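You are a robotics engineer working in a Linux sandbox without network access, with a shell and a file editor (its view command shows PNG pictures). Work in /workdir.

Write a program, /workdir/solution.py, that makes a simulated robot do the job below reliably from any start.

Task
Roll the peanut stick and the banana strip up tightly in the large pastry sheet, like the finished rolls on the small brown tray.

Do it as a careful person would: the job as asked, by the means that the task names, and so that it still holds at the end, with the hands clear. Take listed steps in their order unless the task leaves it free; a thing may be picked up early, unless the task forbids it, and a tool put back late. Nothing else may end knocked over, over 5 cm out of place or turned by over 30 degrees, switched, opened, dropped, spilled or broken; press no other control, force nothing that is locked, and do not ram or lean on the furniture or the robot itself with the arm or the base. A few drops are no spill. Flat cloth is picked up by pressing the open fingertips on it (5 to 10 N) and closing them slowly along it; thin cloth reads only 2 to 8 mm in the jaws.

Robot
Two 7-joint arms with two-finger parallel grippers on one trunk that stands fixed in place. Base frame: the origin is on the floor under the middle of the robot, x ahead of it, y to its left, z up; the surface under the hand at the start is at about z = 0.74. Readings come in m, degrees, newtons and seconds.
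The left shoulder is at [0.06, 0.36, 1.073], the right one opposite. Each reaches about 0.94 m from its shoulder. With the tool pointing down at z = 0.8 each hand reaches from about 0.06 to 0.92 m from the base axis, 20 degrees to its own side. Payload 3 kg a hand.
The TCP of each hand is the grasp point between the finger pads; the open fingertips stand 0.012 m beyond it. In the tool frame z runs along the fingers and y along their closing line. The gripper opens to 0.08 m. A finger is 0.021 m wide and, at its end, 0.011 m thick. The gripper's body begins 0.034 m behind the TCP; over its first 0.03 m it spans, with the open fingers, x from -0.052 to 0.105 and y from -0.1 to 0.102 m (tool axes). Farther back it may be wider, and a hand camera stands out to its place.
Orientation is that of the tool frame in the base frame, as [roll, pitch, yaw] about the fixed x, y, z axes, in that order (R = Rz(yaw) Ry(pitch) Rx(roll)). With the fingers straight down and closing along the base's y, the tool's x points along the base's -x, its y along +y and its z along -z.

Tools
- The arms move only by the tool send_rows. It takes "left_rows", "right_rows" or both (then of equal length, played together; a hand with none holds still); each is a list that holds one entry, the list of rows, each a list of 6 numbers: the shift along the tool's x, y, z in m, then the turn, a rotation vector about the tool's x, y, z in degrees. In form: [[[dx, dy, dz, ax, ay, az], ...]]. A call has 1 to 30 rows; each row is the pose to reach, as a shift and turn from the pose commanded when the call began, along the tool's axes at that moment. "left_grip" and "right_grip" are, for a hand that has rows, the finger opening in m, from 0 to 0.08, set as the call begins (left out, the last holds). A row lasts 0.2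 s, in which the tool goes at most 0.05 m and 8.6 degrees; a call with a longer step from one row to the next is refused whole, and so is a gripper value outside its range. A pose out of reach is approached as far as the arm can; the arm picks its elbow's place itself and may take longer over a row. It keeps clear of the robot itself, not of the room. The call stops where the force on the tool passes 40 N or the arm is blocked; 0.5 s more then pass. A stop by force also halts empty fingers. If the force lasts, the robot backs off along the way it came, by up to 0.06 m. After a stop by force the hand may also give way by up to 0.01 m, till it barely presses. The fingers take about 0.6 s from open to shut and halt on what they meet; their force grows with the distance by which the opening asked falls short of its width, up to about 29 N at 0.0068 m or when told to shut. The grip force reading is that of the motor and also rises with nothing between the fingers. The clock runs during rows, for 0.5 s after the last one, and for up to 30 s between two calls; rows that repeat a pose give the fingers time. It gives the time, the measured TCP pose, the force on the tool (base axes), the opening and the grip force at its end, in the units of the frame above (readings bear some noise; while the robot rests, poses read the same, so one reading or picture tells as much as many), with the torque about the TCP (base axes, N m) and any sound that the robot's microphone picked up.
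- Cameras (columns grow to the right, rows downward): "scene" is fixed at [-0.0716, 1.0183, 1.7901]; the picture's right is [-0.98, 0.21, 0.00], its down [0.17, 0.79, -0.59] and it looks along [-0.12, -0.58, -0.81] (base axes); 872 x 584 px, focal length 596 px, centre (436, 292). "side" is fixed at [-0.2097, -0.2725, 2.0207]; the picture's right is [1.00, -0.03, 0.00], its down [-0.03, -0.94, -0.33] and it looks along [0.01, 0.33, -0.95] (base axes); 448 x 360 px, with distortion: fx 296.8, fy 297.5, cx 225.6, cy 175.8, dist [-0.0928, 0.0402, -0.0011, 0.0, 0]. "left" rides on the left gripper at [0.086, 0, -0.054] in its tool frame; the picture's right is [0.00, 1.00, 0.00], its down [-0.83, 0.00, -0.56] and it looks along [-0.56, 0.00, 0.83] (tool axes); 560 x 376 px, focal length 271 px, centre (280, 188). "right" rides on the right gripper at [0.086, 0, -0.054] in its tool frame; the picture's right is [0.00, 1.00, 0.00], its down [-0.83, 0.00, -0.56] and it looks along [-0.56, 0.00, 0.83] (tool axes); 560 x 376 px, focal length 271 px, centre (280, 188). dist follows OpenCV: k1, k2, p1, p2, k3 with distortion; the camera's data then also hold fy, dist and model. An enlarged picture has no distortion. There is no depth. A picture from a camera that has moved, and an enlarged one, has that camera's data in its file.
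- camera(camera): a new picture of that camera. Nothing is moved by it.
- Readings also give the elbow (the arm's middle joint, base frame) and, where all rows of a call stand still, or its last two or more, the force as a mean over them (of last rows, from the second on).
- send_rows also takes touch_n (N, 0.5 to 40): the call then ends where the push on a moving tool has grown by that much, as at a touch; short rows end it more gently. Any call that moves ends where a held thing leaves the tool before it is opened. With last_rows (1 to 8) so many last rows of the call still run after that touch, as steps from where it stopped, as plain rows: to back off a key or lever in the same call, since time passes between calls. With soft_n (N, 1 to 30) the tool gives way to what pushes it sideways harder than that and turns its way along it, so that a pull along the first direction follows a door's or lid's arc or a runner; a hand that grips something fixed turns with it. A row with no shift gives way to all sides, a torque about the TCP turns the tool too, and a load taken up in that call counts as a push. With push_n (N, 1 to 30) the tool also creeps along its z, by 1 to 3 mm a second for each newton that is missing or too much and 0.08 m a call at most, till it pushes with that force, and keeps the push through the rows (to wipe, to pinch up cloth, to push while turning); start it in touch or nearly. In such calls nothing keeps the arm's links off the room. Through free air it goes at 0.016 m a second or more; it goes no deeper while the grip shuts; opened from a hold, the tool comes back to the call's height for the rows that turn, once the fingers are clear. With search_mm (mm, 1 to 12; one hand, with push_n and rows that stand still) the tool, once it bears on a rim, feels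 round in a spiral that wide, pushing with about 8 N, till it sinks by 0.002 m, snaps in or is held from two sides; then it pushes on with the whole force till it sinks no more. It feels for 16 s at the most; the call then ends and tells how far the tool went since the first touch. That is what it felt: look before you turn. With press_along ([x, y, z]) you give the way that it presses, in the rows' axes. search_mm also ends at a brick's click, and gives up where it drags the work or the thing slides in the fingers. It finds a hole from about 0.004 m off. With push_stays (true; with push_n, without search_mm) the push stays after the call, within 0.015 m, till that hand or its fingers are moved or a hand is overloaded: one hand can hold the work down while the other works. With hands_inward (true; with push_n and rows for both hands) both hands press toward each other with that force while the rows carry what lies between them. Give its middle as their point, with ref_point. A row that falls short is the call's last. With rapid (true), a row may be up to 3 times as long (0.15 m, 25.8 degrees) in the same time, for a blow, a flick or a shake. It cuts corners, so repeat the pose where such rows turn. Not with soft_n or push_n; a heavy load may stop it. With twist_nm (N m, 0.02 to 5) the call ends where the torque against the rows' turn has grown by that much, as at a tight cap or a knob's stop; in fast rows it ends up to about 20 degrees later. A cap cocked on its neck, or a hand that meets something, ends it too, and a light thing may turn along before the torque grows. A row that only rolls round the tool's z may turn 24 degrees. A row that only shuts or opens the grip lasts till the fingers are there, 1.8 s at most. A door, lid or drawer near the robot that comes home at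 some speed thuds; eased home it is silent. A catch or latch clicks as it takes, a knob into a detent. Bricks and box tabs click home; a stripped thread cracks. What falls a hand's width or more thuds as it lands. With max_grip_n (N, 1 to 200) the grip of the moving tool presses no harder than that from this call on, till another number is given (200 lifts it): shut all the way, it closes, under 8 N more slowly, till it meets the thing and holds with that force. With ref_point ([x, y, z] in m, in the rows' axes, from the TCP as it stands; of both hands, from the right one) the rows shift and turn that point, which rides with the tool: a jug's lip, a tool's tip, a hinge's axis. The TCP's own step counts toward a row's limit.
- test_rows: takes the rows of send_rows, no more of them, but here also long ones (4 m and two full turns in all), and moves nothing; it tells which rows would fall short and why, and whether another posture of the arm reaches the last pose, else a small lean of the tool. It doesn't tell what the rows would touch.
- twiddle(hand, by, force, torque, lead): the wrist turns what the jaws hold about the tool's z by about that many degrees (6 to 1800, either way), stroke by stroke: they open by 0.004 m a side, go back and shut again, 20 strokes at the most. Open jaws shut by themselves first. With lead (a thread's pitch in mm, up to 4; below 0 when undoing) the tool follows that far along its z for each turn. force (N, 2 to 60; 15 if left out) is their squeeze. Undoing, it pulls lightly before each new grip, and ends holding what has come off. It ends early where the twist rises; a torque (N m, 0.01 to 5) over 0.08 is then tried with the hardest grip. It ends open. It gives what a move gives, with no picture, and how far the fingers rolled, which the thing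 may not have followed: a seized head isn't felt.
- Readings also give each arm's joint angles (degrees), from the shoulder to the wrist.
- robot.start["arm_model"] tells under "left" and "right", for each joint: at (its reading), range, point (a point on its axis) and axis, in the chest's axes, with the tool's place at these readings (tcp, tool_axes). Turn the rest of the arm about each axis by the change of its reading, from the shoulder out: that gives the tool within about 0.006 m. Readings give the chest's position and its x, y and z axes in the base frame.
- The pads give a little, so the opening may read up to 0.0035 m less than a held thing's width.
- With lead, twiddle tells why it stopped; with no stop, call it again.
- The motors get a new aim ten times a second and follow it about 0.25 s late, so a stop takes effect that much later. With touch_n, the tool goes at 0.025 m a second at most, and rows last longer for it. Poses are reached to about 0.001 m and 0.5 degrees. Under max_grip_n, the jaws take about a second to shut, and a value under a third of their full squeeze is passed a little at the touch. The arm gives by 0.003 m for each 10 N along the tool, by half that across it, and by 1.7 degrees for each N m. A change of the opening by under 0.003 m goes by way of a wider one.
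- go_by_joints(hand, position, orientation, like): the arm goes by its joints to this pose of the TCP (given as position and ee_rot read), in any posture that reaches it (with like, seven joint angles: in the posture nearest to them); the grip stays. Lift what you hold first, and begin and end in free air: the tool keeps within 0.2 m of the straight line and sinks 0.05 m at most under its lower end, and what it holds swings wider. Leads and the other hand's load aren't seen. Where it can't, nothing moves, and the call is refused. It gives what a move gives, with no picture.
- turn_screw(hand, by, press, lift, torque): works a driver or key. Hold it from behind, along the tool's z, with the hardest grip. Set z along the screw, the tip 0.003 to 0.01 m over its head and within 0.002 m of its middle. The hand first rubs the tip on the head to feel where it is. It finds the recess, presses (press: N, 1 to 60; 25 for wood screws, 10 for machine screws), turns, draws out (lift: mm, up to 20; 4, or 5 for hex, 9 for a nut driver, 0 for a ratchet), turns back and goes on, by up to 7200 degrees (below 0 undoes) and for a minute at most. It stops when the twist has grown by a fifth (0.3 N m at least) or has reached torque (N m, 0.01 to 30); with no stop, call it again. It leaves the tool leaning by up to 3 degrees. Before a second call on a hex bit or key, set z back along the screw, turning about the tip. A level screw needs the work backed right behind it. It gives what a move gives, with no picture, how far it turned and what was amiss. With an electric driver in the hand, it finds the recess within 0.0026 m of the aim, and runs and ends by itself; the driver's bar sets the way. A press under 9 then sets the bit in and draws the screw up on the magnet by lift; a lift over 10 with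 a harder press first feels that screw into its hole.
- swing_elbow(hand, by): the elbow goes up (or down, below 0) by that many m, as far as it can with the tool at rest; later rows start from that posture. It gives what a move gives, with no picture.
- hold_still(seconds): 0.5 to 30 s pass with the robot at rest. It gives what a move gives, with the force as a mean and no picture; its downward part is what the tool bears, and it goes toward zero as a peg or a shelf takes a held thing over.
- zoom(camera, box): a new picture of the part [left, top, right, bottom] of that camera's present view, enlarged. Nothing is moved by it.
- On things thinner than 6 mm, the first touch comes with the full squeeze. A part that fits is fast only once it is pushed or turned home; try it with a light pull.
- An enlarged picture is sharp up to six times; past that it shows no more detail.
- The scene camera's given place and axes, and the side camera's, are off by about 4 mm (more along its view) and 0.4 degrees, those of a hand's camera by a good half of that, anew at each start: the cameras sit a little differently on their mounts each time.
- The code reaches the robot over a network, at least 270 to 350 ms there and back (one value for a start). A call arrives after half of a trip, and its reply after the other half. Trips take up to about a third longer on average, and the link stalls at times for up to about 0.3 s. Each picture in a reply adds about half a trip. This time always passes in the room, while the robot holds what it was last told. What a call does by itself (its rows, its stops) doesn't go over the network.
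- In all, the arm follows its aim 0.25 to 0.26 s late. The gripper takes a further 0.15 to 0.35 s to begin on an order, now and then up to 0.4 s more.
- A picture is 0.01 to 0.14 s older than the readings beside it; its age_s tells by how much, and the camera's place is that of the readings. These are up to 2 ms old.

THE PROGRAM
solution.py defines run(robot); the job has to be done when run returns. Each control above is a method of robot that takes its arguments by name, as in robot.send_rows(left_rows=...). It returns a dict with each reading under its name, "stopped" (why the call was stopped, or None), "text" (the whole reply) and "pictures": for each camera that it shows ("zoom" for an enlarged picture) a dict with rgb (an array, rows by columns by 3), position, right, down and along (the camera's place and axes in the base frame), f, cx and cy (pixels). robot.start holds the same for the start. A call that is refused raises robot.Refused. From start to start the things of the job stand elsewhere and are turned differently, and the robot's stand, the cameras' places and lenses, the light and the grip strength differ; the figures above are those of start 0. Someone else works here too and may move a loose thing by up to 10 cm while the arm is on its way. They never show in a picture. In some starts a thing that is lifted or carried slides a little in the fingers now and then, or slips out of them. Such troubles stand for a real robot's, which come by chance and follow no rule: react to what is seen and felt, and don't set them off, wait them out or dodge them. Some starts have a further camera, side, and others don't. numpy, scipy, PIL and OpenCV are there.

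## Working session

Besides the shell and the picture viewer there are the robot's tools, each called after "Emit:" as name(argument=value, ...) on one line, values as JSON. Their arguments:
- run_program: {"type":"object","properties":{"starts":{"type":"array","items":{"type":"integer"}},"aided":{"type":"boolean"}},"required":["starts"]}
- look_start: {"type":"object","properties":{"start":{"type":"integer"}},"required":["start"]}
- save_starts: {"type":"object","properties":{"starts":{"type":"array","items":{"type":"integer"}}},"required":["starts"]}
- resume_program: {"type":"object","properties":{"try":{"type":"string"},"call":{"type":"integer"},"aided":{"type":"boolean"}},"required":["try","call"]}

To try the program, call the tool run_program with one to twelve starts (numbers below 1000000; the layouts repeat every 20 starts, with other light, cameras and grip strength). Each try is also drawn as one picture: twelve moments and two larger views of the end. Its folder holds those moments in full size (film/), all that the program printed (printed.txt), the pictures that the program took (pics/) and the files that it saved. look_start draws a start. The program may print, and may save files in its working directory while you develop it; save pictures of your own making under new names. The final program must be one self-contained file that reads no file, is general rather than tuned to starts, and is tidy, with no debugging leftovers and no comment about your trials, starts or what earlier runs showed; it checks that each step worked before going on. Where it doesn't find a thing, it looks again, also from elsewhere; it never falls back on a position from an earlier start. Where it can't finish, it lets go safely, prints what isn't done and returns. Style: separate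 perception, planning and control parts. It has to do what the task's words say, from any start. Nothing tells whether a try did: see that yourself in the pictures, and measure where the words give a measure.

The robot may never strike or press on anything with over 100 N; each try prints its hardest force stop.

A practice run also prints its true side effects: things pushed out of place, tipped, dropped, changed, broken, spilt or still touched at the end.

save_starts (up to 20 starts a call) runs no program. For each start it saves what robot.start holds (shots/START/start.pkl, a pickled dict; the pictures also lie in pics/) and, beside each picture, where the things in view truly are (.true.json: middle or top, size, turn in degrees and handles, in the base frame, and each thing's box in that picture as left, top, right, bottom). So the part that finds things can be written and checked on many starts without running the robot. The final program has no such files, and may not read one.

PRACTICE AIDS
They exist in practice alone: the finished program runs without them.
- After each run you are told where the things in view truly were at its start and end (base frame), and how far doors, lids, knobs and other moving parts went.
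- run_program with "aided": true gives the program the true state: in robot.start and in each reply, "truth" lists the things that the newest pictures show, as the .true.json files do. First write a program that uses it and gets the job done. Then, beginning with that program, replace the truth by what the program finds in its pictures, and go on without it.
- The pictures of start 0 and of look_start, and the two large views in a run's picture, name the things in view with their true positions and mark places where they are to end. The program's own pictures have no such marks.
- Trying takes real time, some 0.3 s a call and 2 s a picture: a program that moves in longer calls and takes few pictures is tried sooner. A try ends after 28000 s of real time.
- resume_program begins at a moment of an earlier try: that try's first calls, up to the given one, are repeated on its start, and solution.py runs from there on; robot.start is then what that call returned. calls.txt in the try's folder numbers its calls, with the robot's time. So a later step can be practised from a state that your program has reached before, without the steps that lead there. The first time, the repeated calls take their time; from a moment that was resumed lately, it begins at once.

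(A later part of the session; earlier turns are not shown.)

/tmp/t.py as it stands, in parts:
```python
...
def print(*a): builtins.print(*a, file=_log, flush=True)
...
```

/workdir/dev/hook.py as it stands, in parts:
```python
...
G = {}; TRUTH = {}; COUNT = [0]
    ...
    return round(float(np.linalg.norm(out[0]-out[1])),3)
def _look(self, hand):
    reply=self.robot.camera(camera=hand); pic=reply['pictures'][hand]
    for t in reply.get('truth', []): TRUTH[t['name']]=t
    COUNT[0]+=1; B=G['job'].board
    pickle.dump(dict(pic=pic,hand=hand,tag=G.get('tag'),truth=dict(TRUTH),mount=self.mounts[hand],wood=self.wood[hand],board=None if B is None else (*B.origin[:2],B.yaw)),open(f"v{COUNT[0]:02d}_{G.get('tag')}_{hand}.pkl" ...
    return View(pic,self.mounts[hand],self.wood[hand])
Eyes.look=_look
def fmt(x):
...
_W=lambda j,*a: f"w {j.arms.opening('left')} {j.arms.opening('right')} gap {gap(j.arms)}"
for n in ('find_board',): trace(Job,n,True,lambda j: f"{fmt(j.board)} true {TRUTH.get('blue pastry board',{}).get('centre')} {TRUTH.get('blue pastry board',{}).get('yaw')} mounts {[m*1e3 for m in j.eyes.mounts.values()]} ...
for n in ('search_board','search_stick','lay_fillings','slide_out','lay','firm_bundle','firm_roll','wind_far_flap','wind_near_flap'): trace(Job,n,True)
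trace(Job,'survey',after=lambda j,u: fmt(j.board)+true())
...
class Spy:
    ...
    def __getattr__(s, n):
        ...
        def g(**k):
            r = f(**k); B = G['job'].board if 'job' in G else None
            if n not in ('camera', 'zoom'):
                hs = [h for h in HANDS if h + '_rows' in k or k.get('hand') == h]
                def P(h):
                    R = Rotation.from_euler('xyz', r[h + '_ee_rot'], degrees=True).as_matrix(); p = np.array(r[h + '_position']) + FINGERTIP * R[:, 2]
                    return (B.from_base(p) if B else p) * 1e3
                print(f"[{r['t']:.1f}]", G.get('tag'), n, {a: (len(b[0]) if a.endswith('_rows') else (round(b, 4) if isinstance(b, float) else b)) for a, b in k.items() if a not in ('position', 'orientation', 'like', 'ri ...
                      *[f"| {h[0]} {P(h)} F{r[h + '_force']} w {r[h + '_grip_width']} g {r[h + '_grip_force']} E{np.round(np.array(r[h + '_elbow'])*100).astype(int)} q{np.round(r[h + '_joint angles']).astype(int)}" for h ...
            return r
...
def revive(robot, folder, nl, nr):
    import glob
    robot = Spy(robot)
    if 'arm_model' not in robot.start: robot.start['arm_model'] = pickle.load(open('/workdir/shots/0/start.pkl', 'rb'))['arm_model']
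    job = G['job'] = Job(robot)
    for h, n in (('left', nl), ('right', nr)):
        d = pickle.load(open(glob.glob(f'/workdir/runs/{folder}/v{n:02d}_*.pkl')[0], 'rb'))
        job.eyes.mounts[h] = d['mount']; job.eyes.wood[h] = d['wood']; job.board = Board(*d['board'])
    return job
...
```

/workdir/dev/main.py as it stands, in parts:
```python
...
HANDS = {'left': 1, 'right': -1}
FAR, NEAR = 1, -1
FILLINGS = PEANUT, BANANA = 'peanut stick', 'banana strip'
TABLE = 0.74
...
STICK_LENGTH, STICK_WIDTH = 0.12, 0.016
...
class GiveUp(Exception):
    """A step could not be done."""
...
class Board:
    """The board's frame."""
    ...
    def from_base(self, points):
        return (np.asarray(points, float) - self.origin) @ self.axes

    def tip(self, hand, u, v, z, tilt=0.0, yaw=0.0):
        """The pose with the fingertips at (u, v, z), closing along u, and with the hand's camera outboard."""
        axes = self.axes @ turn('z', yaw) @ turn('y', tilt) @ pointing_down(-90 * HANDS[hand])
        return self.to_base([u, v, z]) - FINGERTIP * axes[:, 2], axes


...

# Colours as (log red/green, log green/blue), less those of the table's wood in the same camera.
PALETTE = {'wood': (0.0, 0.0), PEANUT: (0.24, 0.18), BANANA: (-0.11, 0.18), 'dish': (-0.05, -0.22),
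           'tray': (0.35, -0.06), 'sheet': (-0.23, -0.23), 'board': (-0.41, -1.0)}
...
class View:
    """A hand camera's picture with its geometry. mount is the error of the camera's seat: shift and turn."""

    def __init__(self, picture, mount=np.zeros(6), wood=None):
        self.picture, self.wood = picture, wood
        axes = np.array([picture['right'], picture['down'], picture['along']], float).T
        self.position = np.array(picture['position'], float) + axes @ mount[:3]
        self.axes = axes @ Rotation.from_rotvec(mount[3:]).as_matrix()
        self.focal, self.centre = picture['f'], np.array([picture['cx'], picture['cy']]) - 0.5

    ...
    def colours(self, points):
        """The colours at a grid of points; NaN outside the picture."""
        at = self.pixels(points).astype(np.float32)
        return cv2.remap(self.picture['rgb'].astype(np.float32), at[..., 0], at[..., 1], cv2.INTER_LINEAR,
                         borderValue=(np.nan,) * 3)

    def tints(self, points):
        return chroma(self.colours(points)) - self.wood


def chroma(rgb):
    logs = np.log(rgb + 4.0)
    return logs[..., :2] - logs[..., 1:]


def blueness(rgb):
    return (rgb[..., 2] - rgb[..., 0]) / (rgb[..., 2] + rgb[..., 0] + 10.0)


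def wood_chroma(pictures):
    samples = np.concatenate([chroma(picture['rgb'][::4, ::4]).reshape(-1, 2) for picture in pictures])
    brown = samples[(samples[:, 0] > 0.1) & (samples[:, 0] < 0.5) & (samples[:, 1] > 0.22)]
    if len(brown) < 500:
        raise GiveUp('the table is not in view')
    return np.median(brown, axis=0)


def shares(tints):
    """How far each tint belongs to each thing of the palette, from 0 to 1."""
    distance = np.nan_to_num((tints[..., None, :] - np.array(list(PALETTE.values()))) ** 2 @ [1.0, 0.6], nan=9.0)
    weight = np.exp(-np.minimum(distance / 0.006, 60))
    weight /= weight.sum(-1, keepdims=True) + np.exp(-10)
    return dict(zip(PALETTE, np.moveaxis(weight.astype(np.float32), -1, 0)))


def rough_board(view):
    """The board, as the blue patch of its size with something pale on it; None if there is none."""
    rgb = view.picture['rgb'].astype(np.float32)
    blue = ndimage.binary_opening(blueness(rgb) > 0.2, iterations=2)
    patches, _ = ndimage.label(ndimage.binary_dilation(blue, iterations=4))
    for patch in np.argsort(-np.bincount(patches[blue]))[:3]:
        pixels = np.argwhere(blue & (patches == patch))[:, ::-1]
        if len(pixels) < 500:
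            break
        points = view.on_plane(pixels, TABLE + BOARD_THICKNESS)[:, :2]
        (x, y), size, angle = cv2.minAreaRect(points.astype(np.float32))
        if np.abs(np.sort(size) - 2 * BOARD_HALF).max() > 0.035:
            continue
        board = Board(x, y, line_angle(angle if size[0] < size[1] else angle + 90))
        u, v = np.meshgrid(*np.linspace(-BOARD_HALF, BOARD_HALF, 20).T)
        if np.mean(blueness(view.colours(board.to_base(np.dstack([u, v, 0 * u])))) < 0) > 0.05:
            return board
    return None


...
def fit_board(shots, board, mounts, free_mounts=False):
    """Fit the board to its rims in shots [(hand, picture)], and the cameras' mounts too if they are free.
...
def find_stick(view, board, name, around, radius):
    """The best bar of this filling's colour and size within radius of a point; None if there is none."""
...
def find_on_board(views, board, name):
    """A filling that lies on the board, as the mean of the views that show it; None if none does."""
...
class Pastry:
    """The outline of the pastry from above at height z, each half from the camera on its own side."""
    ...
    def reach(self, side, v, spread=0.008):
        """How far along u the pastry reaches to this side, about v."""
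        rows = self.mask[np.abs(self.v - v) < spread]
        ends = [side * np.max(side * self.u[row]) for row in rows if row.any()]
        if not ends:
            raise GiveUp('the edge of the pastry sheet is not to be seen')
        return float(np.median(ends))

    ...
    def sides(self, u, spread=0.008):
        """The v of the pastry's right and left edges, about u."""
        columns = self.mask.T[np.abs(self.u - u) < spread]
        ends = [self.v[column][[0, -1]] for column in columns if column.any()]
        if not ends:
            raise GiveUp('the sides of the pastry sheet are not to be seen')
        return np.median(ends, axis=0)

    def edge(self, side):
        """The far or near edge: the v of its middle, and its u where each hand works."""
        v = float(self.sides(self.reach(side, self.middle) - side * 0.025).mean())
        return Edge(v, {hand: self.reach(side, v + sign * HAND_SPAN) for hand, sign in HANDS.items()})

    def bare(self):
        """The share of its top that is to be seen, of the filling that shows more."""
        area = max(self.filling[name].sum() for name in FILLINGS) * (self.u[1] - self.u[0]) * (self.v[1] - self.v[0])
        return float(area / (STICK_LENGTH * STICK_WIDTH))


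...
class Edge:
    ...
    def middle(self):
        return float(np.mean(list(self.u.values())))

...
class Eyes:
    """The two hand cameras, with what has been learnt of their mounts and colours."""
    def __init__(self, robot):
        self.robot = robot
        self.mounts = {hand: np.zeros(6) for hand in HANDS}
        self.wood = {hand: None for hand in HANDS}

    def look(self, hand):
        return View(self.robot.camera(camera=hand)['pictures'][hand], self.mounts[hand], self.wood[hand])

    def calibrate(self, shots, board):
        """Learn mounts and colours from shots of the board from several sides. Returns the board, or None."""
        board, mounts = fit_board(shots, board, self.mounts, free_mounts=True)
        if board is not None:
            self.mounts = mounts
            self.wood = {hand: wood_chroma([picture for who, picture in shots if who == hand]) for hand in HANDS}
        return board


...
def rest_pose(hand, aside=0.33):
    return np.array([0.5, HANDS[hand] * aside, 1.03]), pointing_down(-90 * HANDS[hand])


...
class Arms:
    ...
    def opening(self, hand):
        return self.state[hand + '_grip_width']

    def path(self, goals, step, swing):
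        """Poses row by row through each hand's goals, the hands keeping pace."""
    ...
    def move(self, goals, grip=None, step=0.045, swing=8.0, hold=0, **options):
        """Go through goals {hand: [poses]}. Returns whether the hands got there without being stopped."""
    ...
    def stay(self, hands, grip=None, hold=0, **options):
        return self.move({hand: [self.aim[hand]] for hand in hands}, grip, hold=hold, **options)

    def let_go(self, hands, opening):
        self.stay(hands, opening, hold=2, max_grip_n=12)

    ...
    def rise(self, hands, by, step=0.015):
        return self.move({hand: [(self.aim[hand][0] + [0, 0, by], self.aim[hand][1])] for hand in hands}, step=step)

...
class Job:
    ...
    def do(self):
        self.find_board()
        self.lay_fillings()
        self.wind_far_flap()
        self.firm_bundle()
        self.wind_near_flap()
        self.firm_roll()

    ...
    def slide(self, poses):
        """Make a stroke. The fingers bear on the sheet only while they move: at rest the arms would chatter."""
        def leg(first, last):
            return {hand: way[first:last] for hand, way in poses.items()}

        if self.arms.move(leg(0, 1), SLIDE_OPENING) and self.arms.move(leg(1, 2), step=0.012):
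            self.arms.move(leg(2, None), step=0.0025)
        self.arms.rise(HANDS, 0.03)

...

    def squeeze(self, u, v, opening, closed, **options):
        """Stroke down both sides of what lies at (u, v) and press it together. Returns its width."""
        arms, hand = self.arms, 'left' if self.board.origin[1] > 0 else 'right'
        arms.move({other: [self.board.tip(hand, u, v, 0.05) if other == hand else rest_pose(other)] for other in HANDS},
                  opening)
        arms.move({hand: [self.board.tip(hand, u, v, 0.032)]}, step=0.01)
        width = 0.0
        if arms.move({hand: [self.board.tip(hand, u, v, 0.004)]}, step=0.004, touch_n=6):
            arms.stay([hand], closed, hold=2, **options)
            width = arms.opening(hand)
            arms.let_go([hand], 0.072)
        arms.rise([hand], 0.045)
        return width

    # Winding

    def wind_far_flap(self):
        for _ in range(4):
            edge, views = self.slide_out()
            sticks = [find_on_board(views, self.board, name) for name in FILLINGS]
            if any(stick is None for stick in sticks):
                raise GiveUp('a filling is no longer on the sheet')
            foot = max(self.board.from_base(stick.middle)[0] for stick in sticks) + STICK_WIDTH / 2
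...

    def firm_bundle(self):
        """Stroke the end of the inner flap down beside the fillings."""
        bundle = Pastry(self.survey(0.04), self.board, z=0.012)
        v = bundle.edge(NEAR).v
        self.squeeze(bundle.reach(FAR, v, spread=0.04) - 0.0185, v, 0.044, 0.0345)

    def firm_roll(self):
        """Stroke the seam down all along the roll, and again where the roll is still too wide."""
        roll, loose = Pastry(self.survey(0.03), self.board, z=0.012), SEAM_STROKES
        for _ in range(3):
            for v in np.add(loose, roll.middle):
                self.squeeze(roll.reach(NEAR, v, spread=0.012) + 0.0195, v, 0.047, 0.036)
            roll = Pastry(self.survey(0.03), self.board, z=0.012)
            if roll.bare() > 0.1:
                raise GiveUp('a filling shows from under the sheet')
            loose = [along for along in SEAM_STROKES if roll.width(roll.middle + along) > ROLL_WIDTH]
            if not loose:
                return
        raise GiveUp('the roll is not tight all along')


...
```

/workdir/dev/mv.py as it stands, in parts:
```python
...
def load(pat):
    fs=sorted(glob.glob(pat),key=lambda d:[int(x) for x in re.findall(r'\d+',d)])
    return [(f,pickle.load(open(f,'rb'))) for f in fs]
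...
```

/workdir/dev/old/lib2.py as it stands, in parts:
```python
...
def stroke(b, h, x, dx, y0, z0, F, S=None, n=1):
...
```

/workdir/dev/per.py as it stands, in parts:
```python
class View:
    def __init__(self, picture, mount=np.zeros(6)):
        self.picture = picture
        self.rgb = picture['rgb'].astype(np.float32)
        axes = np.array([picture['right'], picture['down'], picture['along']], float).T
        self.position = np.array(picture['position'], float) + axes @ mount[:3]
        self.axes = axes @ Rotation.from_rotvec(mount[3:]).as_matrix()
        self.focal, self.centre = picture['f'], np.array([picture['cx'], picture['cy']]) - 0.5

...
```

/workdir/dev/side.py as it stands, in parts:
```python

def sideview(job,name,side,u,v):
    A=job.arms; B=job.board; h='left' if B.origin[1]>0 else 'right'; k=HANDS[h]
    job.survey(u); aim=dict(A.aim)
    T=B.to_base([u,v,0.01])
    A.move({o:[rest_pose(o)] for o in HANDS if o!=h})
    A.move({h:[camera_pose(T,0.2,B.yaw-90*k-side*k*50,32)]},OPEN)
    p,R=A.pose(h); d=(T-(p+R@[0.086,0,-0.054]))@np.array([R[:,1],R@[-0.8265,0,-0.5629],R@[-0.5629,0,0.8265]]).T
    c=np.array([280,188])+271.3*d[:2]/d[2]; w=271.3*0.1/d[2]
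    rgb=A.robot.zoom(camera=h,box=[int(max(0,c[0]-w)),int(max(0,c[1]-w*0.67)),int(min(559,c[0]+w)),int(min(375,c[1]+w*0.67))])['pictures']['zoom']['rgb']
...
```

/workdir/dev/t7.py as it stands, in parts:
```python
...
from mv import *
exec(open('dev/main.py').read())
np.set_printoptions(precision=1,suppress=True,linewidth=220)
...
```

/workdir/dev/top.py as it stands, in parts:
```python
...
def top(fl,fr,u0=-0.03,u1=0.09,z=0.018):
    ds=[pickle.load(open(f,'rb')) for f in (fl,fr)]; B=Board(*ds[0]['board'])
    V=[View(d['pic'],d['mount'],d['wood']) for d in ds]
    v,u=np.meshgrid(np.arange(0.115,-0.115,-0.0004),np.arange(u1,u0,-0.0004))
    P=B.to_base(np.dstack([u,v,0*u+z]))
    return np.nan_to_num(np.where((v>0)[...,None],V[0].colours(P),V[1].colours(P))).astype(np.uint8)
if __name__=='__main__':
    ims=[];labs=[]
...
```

```bash
cd /workdir; python3 - <<'EOF'
s=open('dev/main.py').read()
def rep(a,b):
    global s
    assert s.count(a)==1,(s.count(a),a)
    s=s.replace(a,b)
rep('''# Colours as (log red/green, log green/blue), less those of the table's wood in the same camera.
PALETTE''','''# A chroma is (log red/green, log green/blue). Pictures are balanced so that the table has the chroma WOOD, and a
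# tint is a chroma less that one.
WOOD = np.array([0.285, 0.415])
PALETTE''')
rep('''mount=np.zeros(6), wood=None):
        self.picture, self.wood = picture, wood
''','''mount=np.zeros(6)):
        self.picture = picture
''')
rep("return chroma(self.colours(points)) - self.wood","return chroma(self.colours(points)) - WOOD")
a=s.index("def wood_chroma"); b=s.index("def shares")
s=s[:a]+'''def white_balance(picture):
    """Gains of red, green and blue, from the table: the warmest of the common colours in front of the robot."""
    x, y = np.meshgrid(np.arange(0.3, 0.85, 0.005), np.arange(-0.3, 0.5, 0.005))
    samples = chroma(View(picture).colours(np.dstack([x, y, np.full_like(x, TABLE)])))
    samples = samples[~np.isnan(samples).any(-1)]
    if len(samples) < 500:
        raise GiveUp('the table is not in view')
    by_warmth = samples[np.argsort(samples.sum(-1))]
    red, blue = WOOD - np.median(by_warmth[int(0.65 * len(samples)):int(0.9 * len(samples))], axis=0)
    return np.exp([red, 0.0, -blue])


'''+s[b:]
rep('''    rgb = view.picture['rgb'].astype(np.float32)
    blue = ndimage.binary_opening(blueness(rgb) > 0.2, iterations=2)''','''    blue = ndimage.binary_opening(blueness(view.picture['rgb']) > 0.2, iterations=2)''')
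rep('''        self.wood = {hand: None for hand in HANDS}

    def look(self, hand):
        return View(self.robot.camera(camera=hand)['pictures'][hand], self.mounts[hand], self.wood[hand])

    def calibrate(self, shots, board):
        """Learn mounts and colours from shots of the board from several sides. Returns the board, or None."""
        board, mounts = fit_board(shots, board, self.mounts, free_mounts=True)
        if board is not None:
            self.mounts = mounts
            self.wood = {hand: wood_chroma([picture for who, picture in shots if who == hand]) for hand in HANDS}
        return board
''','''        self.gains = {}

    def look(self, hand):
        picture = self.robot.camera(camera=hand)['pictures'][hand]
        if hand not in self.gains:
            self.gains[hand] = white_balance(picture)
        return View(dict(picture, rgb=picture['rgb'] * self.gains[hand]), self.mounts[hand])

    def calibrate(self, shots, board):
        """Learn the mounts from shots of the board from several sides. Returns the board, or None."""
        board, mounts = fit_board(shots, board, self.mounts, free_mounts=True)
        if board is not None:
            self.mounts = mounts
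        return board
''')
rep("        self.firm_bundle()\n","")
a=s.index("    def firm_bundle"); b=s.index("    def firm_roll")
s=s[:a]+s[b:]
a=s.index("    def squeeze"); b=s.index("    # Winding")
s=s[:a]+'''    def straddle(self, u, v, opening):
        """Stroke down both sides of what lies at (u, v). Returns the hand, or None if it met something and left."""
        arms, hand = self.arms, 'left' if self.board.origin[1] > 0 else 'right'
        arms.move({other: [self.board.tip(hand, u, v, 0.05) if other == hand else rest_pose(other)] for other in HANDS},
                  opening)
        arms.move({hand: [self.board.tip(hand, u, v, 0.032)]}, step=0.01)
        if arms.move({hand: [self.board.tip(hand, u, v, 0.004)]}, step=0.004, touch_n=6):
            return hand
        arms.rise([hand], 0.045)
        return None

    def step_off(self, hand):
        self.arms.let_go([hand], 0.072)
        self.arms.rise([hand], 0.045)

    def squeeze(self, u, v, opening, closed, **options):
        """Press together what lies at (u, v). Returns its width, or 0 if the jaws did not get round it."""
        hand = self.straddle(u, v, opening)
        if hand is None:
            return 0.0
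        self.arms.stay([hand], closed, hold=2, **options)
        width = self.arms.opening(hand)
        self.step_off(hand)
        return width

'''+s[b:]
rep('''                self.squeeze(roll.reach(NEAR, v, spread=0.012) + 0.0195, v, 0.047, 0.036)
''','''                u = roll.reach(NEAR, v, spread=0.012) + 0.0195
                if abs(v - roll.middle) < STICK_LENGTH / 2:
                    self.squeeze(u, v, 0.047, 0.036)
                else:
                    self.tuck_seam(u, v)
''')
rep('''    def firm_roll(self):''','''    def tuck_seam(self, u, v):
        """Lay the seam against a hollow end of the roll with the far finger alone, so as not to crush it."""
        hand = self.straddle(u, v, 0.047)
        if hand is not None:
            self.arms.move({hand: [self.board.tip(hand, u - 0.0055, v, 0.004)]}, step=0.0015)
            self.step_off(hand)

    def firm_roll(self):''')
rep('''"""Make a stroke. The fingers bear on the sheet only while they move: at rest the arms would chatter."""''','''"""Make a stroke, in which the fingers bear on the sheet only while they move."""''')
open('dev/main.py','w').write(s)

h=open('dev/hook.py').read()
a=h.index("def _look"); b=h.index("Eyes.look=_look")
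h=h[:a]+'''_look0=Eyes.look
def _look(self, hand):
    view=_look0(self,hand); pic=dict(view.picture,rgb=np.clip(view.picture['rgb'],0,255).round().astype(np.uint8))
    COUNT[0]+=1; B=G['job'].board
    pickle.dump(dict(pic=pic,raw=G.get('raw'),hand=hand,tag=G.get('tag'),truth=dict(TRUTH),mount=self.mounts[hand],gains=self.gains[hand],board=None if B is None else (*B.origin[:2],B.yaw)),open(f"v{COUNT[0]:02d}_{G.get('tag')}_{hand}.pkl",'wb'))
    return view
'''+h[b:]
h=h.replace("wood {[m*100 for m in j.eyes.wood.values()]}","gains {[m*100 for m in j.eyes.gains.values()]}").replace("'firm_bundle',","")
h=h.replace("            if n not in ('camera', 'zoom'):","            if n == 'camera':\n                G['raw'] = r['pictures'][k['camera']]['rgb']\n                for t in r.get('truth', []): TRUTH[t['name']] = t\n            if n not in ('camera', 'zoom'):")
h=h.replace("job.eyes.wood[h] = d['wood']","job.eyes.gains[h] = d['gains']")
open('dev/hook.py','w').write(h)
t=open('dev/top.py').read().replace("View(d['pic'],d['mount'],d['wood'])","View(d['pic'],d['mount'])"); open('dev/top.py','w').write(t)
EOF
cat > dev/exp.py <<'EOF'

_fr=Job.firm_roll
def _frx(self):
    _fr(self)
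    c=self.board.from_base(TRUTH[PEANUT]['centre']); sideview(self,'after',FAR,c[0]+0.008,c[1])
Job.firm_roll=_frx
EOF
cat > dev/casttest.py <<'EOF'
# offline: replay old pictures under synthetic casts / exposure
import sys,glob,pickle,numpy as np
sys.path.insert(0,'dev'); from main import *
from multiprocessing import Pool
CASTS={'none':(1,1,1),'orange':(1.26,1,.83),'blue':(.8,1,1.2),'green':(.87,1.15,.87),'magenta':(1.15,.87,1.15),'bright':(1.45,1.45,1.45),'dark':(.6,.6,.6)}
def one(d):
    out=[]
    L=lambda pat:[pickle.load(open(f,'rb')) for f in sorted(glob.glob(f'{d}/v*_{pat}.pkl'))]
    first={'left':L('searchboard_left')[0],'right':L('findboard_right')[0]}
    ref=None
    for nm,c in CASTS.items():
        rng=np.random.default_rng(0)
        def cast(D):
            raw=D.get('raw'); raw=D['pic']['rgb'] if raw is None else raw
            return dict(D['pic'],rgb=np.clip(raw*np.array(c)+rng.normal(0,3 if nm in('bright','dark') else 0.01,raw.shape),0,255).round().astype(np.uint8))
        g={h:white_balance(cast(D)) for h,D in first.items()}
        def V(D): p=cast(D); return View(dict(p,rgb=p['rgb']*g[D['hand']]),D['mount'])
        r=[]
        try:
            B=rough_board(V(first['left'])); assert B is not None,'rough'
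            B,m=fit_board([(D['hand'],V(D).picture) for D in L('findboard_*')],B,{h:np.zeros(6) for h in HANDS},True); assert B is not None,'fit'
            r+=list(B.origin[:2]*1e3)
            for l,rr in zip(L('slideout_left'),L('slideout_right')):
                B=Board(*l['board']); e=Pastry({'left':V(l),'right':V(rr)},B).edge(FAR); r+=[e.u['left']*1e3,e.u['right']*1e3]
            for n in FILLINGS:
                s=find_on_board({'left':V(l),'right':V(rr)},B,n); assert s is not None,'onboard '+n; r+=list(s.middle[:2]*1e3)
                for D in L(f'searchstick{n[:2]}_*')[-1:]+L(f'lay{n[:2]}_*'):
                    t=np.array(D['truth'][n]['centre']); big=D['tag'].startswith('search')
                    s=find_stick(V(D),B,n,t+[0.03,0.02,0],0.36 if big else 0.16); assert s is not None,D['tag']
                    r+=list(s.middle[:2]*1e3*(0.3 if big else 1))
            l,rr=L('firmroll_left')[-1],L('firmroll_right')[-1]; P=Pastry({'left':V(l),'right':V(rr)},B,z=0.012); r+=[P.width(P.middle)*1e3,P.bare()*50]
        except (AssertionError,GiveUp) as e: out.append(f'{nm}:FAIL {e}'); continue
        if ref is None: ref=np.array(r)
        else: k=np.abs(r-ref).argmax(); out.append(f'{nm}:{np.abs(r-ref)[k]:.1f}@{k}/{len(r)}')
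    return d.split('start')[1],out
if __name__=='__main__':
    ds=[d for p in sys.argv[1:] for d in sorted(glob.glob(p)) if glob.glob(d+'/v*firmroll_left.pkl')]
    with Pool(6) as p:
        for n,o in p.imap(one,ds): print(n,*o,flush=True)
EOF
nproc; OMP_NUM_THREADS=1 timeout 560 python3 dev/casttest.py 'runs/046_*' 'runs/045_*'
```

```text
2
800 orange:0.5@11/30 blue:0.3@15/30 green:0.5@9/30 magenta:0.2@11/30 bright:0.9@25/30 dark:2.5@25/30
801 orange:0.2@6/30 blue:0.4@17/30 green:2.0@11/30 magenta:0.5@17/30 bright:0.5@17/30 dark:1.9@25/30
802 orange:0.5@12/34 blue:0.5@21/34 green:0.5@13/34 magenta:0.5@12/34 bright:0.5@12/34 dark:FAIL onboard peanut stick
803 orange:0.5@26/28 blue:0.5@7/28 green:0.5@26/28 magenta:0.3@25/28 bright:0.3@15/28 dark:1.0@15/28
804 orange:0.1@21/30 blue:0.2@19/30 green:0.3@25/30 magenta:0.6@24/30 bright:0.5@24/30 dark:0.6@17/30
805 orange:0.3@19/30 blue:0.3@19/30 green:0.5@3/30 magenta:0.3@27/30 bright:0.5@6/30 dark:1.2@17/30
```

```bash
cd /workdir; pkill -f casttest; python3 - <<'EOF'
s=open('dev/main.py').read()
def rep(a,b):
    global s
    assert s.count(a)==1,(s.count(a),a)
    s=s.replace(a,b)
rep('''# A chroma is (log red/green, log green/blue). Pictures are balanced so that the table has the chroma WOOD, and a
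# tint is a chroma less that one.
WOOD = np.array([0.285, 0.415])
''','''# Pictures are balanced so that the table has the colour WOOD. A tint is (log red/green, log green/blue), less WOOD's.
WOOD = np.array([134.0, 100.0, 65.0])
''')
rep("return chroma(self.colours(points)) - WOOD","return chroma(self.colours(points)) - chroma(WOOD)")
rep('''    samples = chroma(View(picture).colours(np.dstack([x, y, np.full_like(x, TABLE)])))
''','''    samples = View(picture).colours(np.dstack([x, y, np.full_like(x, TABLE)]))
''')
rep('''    by_warmth = samples[np.argsort(samples.sum(-1))]
    red, blue = WOOD - np.median(by_warmth[int(0.65 * len(samples)):int(0.9 * len(samples))], axis=0)
    return np.exp([red, 0.0, -blue])
''','''    warmest_first = samples[np.argsort(blueness(samples))]
    return WOOD / np.median(warmest_first[len(samples) // 10:len(samples) // 3], axis=0)
''')
open('dev/main.py','w').write(s)
t=open('dev/casttest.py').read().replace("'green':(.87,1.15,.87),'magenta':(1.15,.87,1.15),","").replace("'orange':(1.26,1,.83),","").replace("Pool(6)","Pool(2)"); open('dev/casttest.py','w').write(t)
EOF
OMP_NUM_THREADS=1 timeout 400 python3 dev/casttest.py 'runs/046_start80[0-3]'; cat dev/main.py dev/hook.py dev/side.py dev/exp.py > solution.py
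```

```text
800 blue:0.3@15/30 bright:0.9@25/30 dark:3.2@25/30
801 blue:0.2@3/30 bright:0.5@21/30 dark:2.2@25/30
802 blue:0.2@13/34 bright:0.5@12/34 dark:FAIL laype
803 blue:0.3@25/28 bright:0.4@11/28 dark:0.7@15/28
```

Emit:
run_program(starts=[810,5090,5057,5018,5046,5094,5035,5036,5062,5079], aided=true)

```text
start 810: the program ran to its end; ended at 317 s after 164 calls; force stops 0; side effects: none; picture: runs/052_start810/film.png
truly, at the start (base frame, m): large pastry sheet middle [0.479, -0.05, 0.755]; peanut stick middle [0.4, 0.232, 0.748], turned -69.0 degrees; banana strip middle [0.694, 0.234, 0.748], turned 42.0 degrees; finished pastry roll middle [0.766, -0.048, 0.754], turned -89.0 degrees; filling dish middle [0.535, 0.21, 0.745], turned -90.0 degrees; blue pastry board middle [0.526, -0.041, 0.748], turned -86.0 degrees; small brown tray middle [0.797, -0.049, 0.751], turned -92.0 degrees; finished pastry roll middle [0.824, -0.051, 0.754], turned -96.0 degrees
truly, at the end (base frame, m): large pastry sheet middle [0.557, -0.048, 0.766]; peanut stick middle [0.543, -0.052, 0.766], turned -87.0 degrees; banana strip middle [0.561, -0.05, 0.765], turned 93.0 degrees; filling dish middle [0.535, 0.21, 0.745], turned -90.0 degrees; blue pastry board middle [0.526, -0.041, 0.748], turned -86.0 degrees; finished pastry roll middle [0.766, -0.048, 0.754], turned -89.0 degrees; small brown tray middle [0.797, -0.049, 0.751], turned -92.0 degrees; finished pastry roll middle [0.824, -0.051, 0.754], turned -96.0 degrees

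start 5090: the program ran to its end; ended at 315 s after 164 calls; force stops 0; side effects: none; picture: runs/052_start5090/film.png
truly, at the start (base frame, m): large pastry sheet middle [0.479, -0.05, 0.755]; peanut stick middle [0.4, 0.232, 0.748], turned -69.0 degrees; banana strip middle [0.694, 0.234, 0.748], turned 42.0 degrees; filling dish middle [0.535, 0.21, 0.745], turned -90.0 degrees; finished pastry roll middle [0.766, -0.048, 0.754], turned -89.0 degrees; blue pastry board middle [0.526, -0.041, 0.748], turned -86.0 degrees; small brown tray middle [0.797, -0.05, 0.751], turned -92.0 degrees; finished pastry roll middle [0.824, -0.051, 0.754], turned -96.0 degrees
truly, at the end (base frame, m): large pastry sheet middle [0.56, -0.048, 0.767]; peanut stick middle [0.549, -0.048, 0.765], turned -87.0 degrees; banana strip middle [0.565, -0.051, 0.765], turned 93.0 degrees; filling dish middle [0.535, 0.21, 0.745], turned -90.0 degrees; blue pastry board middle [0.526, -0.041, 0.748], turned -86.0 degrees; finished pastry roll middle [0.766, -0.048, 0.754], turned -89.0 degrees; small brown tray middle [0.797, -0.05, 0.751], turned -92.0 degrees; finished pastry roll middle [0.824, -0.051, 0.754], turned -96.0 degrees

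start 5057: the program ran to its end; ended at 263 s after 133 calls; force stops 0; side effects: none; picture: runs/052_start5057/film.png
truly, at the start (base frame, m): large pastry sheet middle [0.429, -0.1, 0.756]; peanut stick middle [0.45, 0.173, 0.752], turned -104.0 degrees; banana strip middle [0.528, 0.141, 0.752], turned -104.0 degrees; filling dish middle [0.477, 0.167, 0.745], turned -104.0 degrees; blue pastry board middle [0.447, -0.106, 0.748], turned -89.0 degrees; finished pastry roll middle [0.705, 0.003, 0.754], turned -85.0 degrees; small brown tray middle [0.735, 0.004, 0.751], turned -88.0 degrees; finished pastry roll middle [0.763, 0.005, 0.754], turned -92.0 degrees
truly, at the end (base frame, m): large pastry sheet middle [0.482, -0.103, 0.756]; peanut stick middle [0.482, -0.226, 0.764], turned -73.0 degrees; banana strip middle [0.503, -0.099, 0.778], turned -89.0 degrees; filling dish middle [0.444, -0.089, 0.77], turned -89.0 degrees; blue pastry board middle [0.447, -0.106, 0.748], turned -89.0 degrees; finished pastry roll middle [0.705, 0.003, 0.754], turned -85.0 degrees; small brown tray middle [0.735, 0.004, 0.751], turned -88.0 degrees; finished pastry roll middle [0.763, 0.005, 0.754], turned -92.0 degrees
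GIVEUP the peanut stick could not be laid on the sheet

start 5018: the program ran to its end; ended at 318 s after 164 calls; force stops 0; side effects: none; picture: runs/052_start5018/film.png
truly, at the start (base frame, m): large pastry sheet middle [0.479, -0.1, 0.756]; peanut stick middle [0.517, 0.149, 0.752], turned 88.0 degrees; banana strip middle [0.563, 0.16, 0.752], turned -90.0 degrees; filling dish middle [0.535, 0.16, 0.745], turned -90.0 degrees; finished pastry roll middle [0.764, -0.055, 0.754], turned -90.0 degrees; blue pastry board middle [0.511, -0.104, 0.748], turned -80.0 degrees; small brown tray middle [0.794, -0.056, 0.751], turned -93.0 degrees; finished pastry roll middle [0.822, -0.057, 0.754], turned -97.0 degrees
truly, at the end (base frame, m): large pastry sheet middle [0.543, -0.098, 0.767]; peanut stick middle [0.533, -0.105, 0.765], turned 101.0 degrees; banana strip middle [0.547, -0.095, 0.765], turned -79.0 degrees; filling dish middle [0.535, 0.16, 0.745], turned -90.0 degrees; blue pastry board middle [0.511, -0.104, 0.748], turned -80.0 degrees; finished pastry roll middle [0.764, -0.055, 0.754], turned -90.0 degrees; small brown tray middle [0.794, -0.056, 0.751], turned -93.0 degrees; finished pastry roll middle [0.822, -0.057, 0.754], turned -97.0 degrees; peanut roll pack middle [0.703, -0.45, 0.514], turned -88.0 degrees; peanut brittle pack middle [0.785, -0.45, 0.514], turned -91.0 degrees; snack tray middle [0.785, -0.45, 0.506], turned -90.0 degrees

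start 5046: the program ran to its end; ended at 315 s after 164 calls; force stops 0; side effects: none; picture: runs/052_start5046/film.png
truly, at the start (base frame, m): large pastry sheet middle [0.479, -0.15, 0.756]; peanut stick middle [0.402, 0.085, 0.748], turned -73.0 degrees; banana strip middle [0.563, 0.11, 0.752], turned -90.0 degrees; filling dish middle [0.535, 0.11, 0.745], turned -90.0 degrees; blue pastry board middle [0.512, -0.154, 0.748], turned -98.0 degrees; finished pastry roll middle [0.751, 0.022, 0.754], turned -81.0 degrees; small brown tray middle [0.781, 0.025, 0.751], turned -84.0 degrees; finished pastry roll middle [0.808, 0.028, 0.754], turned -88.0 degrees
truly, at the end (base frame, m): large pastry sheet middle [0.546, -0.149, 0.768]; peanut stick middle [0.535, -0.148, 0.765], turned -100.0 degrees; banana strip middle [0.551, -0.151, 0.765], turned -100.0 degrees; filling dish middle [0.535, 0.11, 0.745], turned -90.0 degrees; finished pastry roll middle [0.751, 0.022, 0.754], turned -81.0 degrees; small brown tray middle [0.781, 0.025, 0.751], turned -84.0 degrees; blue pastry board middle [0.512, -0.154, 0.748], turned -98.0 degrees; finished pastry roll middle [0.808, 0.028, 0.754], turned -88.0 degrees

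start 5094: the program ran to its end; ended at 309 s after 164 calls; force stops 0; side effects: none; picture: runs/052_start5094/film.png
truly, at the start (base frame, m): large pastry sheet middle [0.479, -0.05, 0.756]; peanut stick middle [0.505, 0.243, 0.752], turned -73.0 degrees; banana strip middle [0.558, 0.259, 0.752], turned -73.0 degrees; blue pastry board middle [0.5, -0.045, 0.748], turned -93.0 degrees; filling dish middle [0.532, 0.251, 0.745], turned -73.0 degrees; finished pastry roll middle [0.769, 0.032, 0.754], turned -80.0 degrees; small brown tray middle [0.8, 0.036, 0.751], turned -83.0 degrees; finished pastry roll middle [0.827, 0.04, 0.754], turned -87.0 degrees
truly, at the end (base frame, m): large pastry sheet middle [0.534, -0.053, 0.767]; peanut stick middle [0.522, -0.053, 0.765], turned -93.0 degrees; banana strip middle [0.538, -0.052, 0.765], turned -93.0 degrees; filling dish middle [0.532, 0.251, 0.745], turned -73.0 degrees; blue pastry board middle [0.5, -0.045, 0.748], turned -93.0 degrees; finished pastry roll middle [0.769, 0.032, 0.754], turned -80.0 degrees; small brown tray middle [0.8, 0.036, 0.751], turned -83.0 degrees; finished pastry roll middle [0.827, 0.04, 0.754], turned -87.0 degrees

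start 5035: the program ran to its end; ended at 295 s after 157 calls; force stops 0; side effects: none; picture: runs/052_start5035/film.png
truly, at the start (base frame, m): large pastry sheet middle [0.479, -0.05, 0.756]; peanut stick middle [0.417, 0.29, 0.748], turned 62.0 degrees; banana strip middle [0.563, 0.21, 0.752], turned -90.0 degrees; blue pastry board middle [0.483, -0.054, 0.748], turned -88.0 degrees; filling dish middle [0.535, 0.21, 0.745], turned -90.0 degrees; finished pastry roll middle [0.767, 0.005, 0.754], turned -75.0 degrees; small brown tray middle [0.797, 0.011, 0.751], turned -78.0 degrees; finished pastry roll middle [0.824, 0.017, 0.754], turned -82.0 degrees
truly, at the end (base frame, m): large pastry sheet middle [0.512, -0.047, 0.767]; peanut stick middle [0.501, -0.049, 0.765], turned 93.0 degrees; banana strip middle [0.517, -0.048, 0.765], turned -87.0 degrees; filling dish middle [0.535, 0.21, 0.745], turned -90.0 degrees; blue pastry board middle [0.483, -0.054, 0.748], turned -88.0 degrees; finished pastry roll middle [0.767, 0.005, 0.754], turned -75.0 degrees; small brown tray middle [0.797, 0.011, 0.751], turned -78.0 degrees; finished pastry roll middle [0.824, 0.017, 0.754], turned -82.0 degrees

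start 5036: the program ran to its end; ended at 306 s after 163 calls; force stops 0; side effects: none; picture: runs/052_start5036/film.png
truly, at the start (base frame, m): large pastry sheet middle [0.479, -0.1, 0.756]; peanut stick middle [0.558, 0.154, 0.752], turned 62.0 degrees; banana strip middle [0.671, 0.187, 0.748], turned 102.0 degrees; filling dish middle [0.535, 0.16, 0.745], turned -90.0 degrees; blue pastry board middle [0.496, -0.098, 0.748], turned -98.0 degrees; finished pastry roll middle [0.756, -0.02, 0.754], turned -95.0 degrees; small brown tray middle [0.786, -0.024, 0.751], turned -98.0 degrees; finished pastry roll middle [0.813, -0.028, 0.754], turned -102.0 degrees
truly, at the end (base frame, m): large pastry sheet middle [0.525, -0.099, 0.767]; peanut stick middle [0.512, -0.095, 0.765], turned 81.0 degrees; banana strip middle [0.528, -0.1, 0.765], turned 81.0 degrees; filling dish middle [0.535, 0.16, 0.745], turned -90.0 degrees; blue pastry board middle [0.496, -0.098, 0.748], turned -98.0 degrees; finished pastry roll middle [0.756, -0.02, 0.754], turned -95.0 degrees; small brown tray middle [0.786, -0.024, 0.751], turned -98.0 degrees; finished pastry roll middle [0.813, -0.028, 0.754], turned -102.0 degrees

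start 5062: the program ran to its end; ended at 317 s after 164 calls; force stops 0; side effects: none; picture: runs/052_start5062/film.png
truly, at the start (base frame, m): large pastry sheet middle [0.429, -0.1, 0.756]; peanut stick middle [0.345, 0.157, 0.748], turned -78.0 degrees; banana strip middle [0.49, 0.205, 0.752], turned 173.0 degrees; filling dish middle [0.485, 0.16, 0.745], turned -90.0 degrees; blue pastry board middle [0.467, -0.097, 0.748], turned -83.0 degrees; finished pastry roll middle [0.716, -0.013, 0.754], turned -100.0 degrees; finished pastry roll middle [0.773, -0.026, 0.754], turned -107.0 degrees; small brown tray middle [0.746, -0.02, 0.751], turned -103.0 degrees
truly, at the end (base frame, m): large pastry sheet middle [0.499, -0.095, 0.767]; peanut stick middle [0.488, -0.097, 0.765], turned -81.0 degrees; banana strip middle [0.503, -0.09, 0.765], turned 99.0 degrees; filling dish middle [0.485, 0.16, 0.745], turned -90.0 degrees; blue pastry board middle [0.468, -0.097, 0.748], turned -83.0 degrees; finished pastry roll middle [0.716, -0.013, 0.754], turned -100.0 degrees; small brown tray middle [0.746, -0.02, 0.751], turned -103.0 degrees; finished pastry roll middle [0.773, -0.026, 0.754], turned -107.0 degrees

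start 5079: the program ran to its end; ended at 296 s after 157 calls; force stops 0; side effects: none; picture: runs/052_start5079/film.png
truly, at the start (base frame, m): large pastry sheet middle [0.479, -0.05, 0.756]; peanut stick middle [0.407, 0.268, 0.748], turned -74.0 degrees; banana strip middle [0.563, 0.21, 0.752], turned -90.0 degrees; blue pastry board middle [0.473, -0.039, 0.748], turned -90.0 degrees; finished pastry roll middle [0.761, -0.04, 0.754], turned -59.0 degrees; filling dish middle [0.535, 0.21, 0.745], turned -90.0 degrees; small brown tray middle [0.788, -0.026, 0.751], turned -62.0 degrees; finished pastry roll middle [0.812, -0.013, 0.754], turned -66.0 degrees
truly, at the end (base frame, m): large pastry sheet middle [0.504, -0.049, 0.767]; peanut stick middle [0.492, -0.054, 0.765], turned -88.0 degrees; banana strip middle [0.507, -0.049, 0.765], turned -88.0 degrees; filling dish middle [0.535, 0.21, 0.745], turned -90.0 degrees; blue pastry board middle [0.473, -0.039, 0.748], turned -90.0 degrees; finished pastry roll middle [0.761, -0.04, 0.754], turned -59.0 degrees; small brown tray middle [0.788, -0.026, 0.751], turned -62.0 degrees; finished pastry roll middle [0.812, -0.013, 0.754], turned -66.0 degrees
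```

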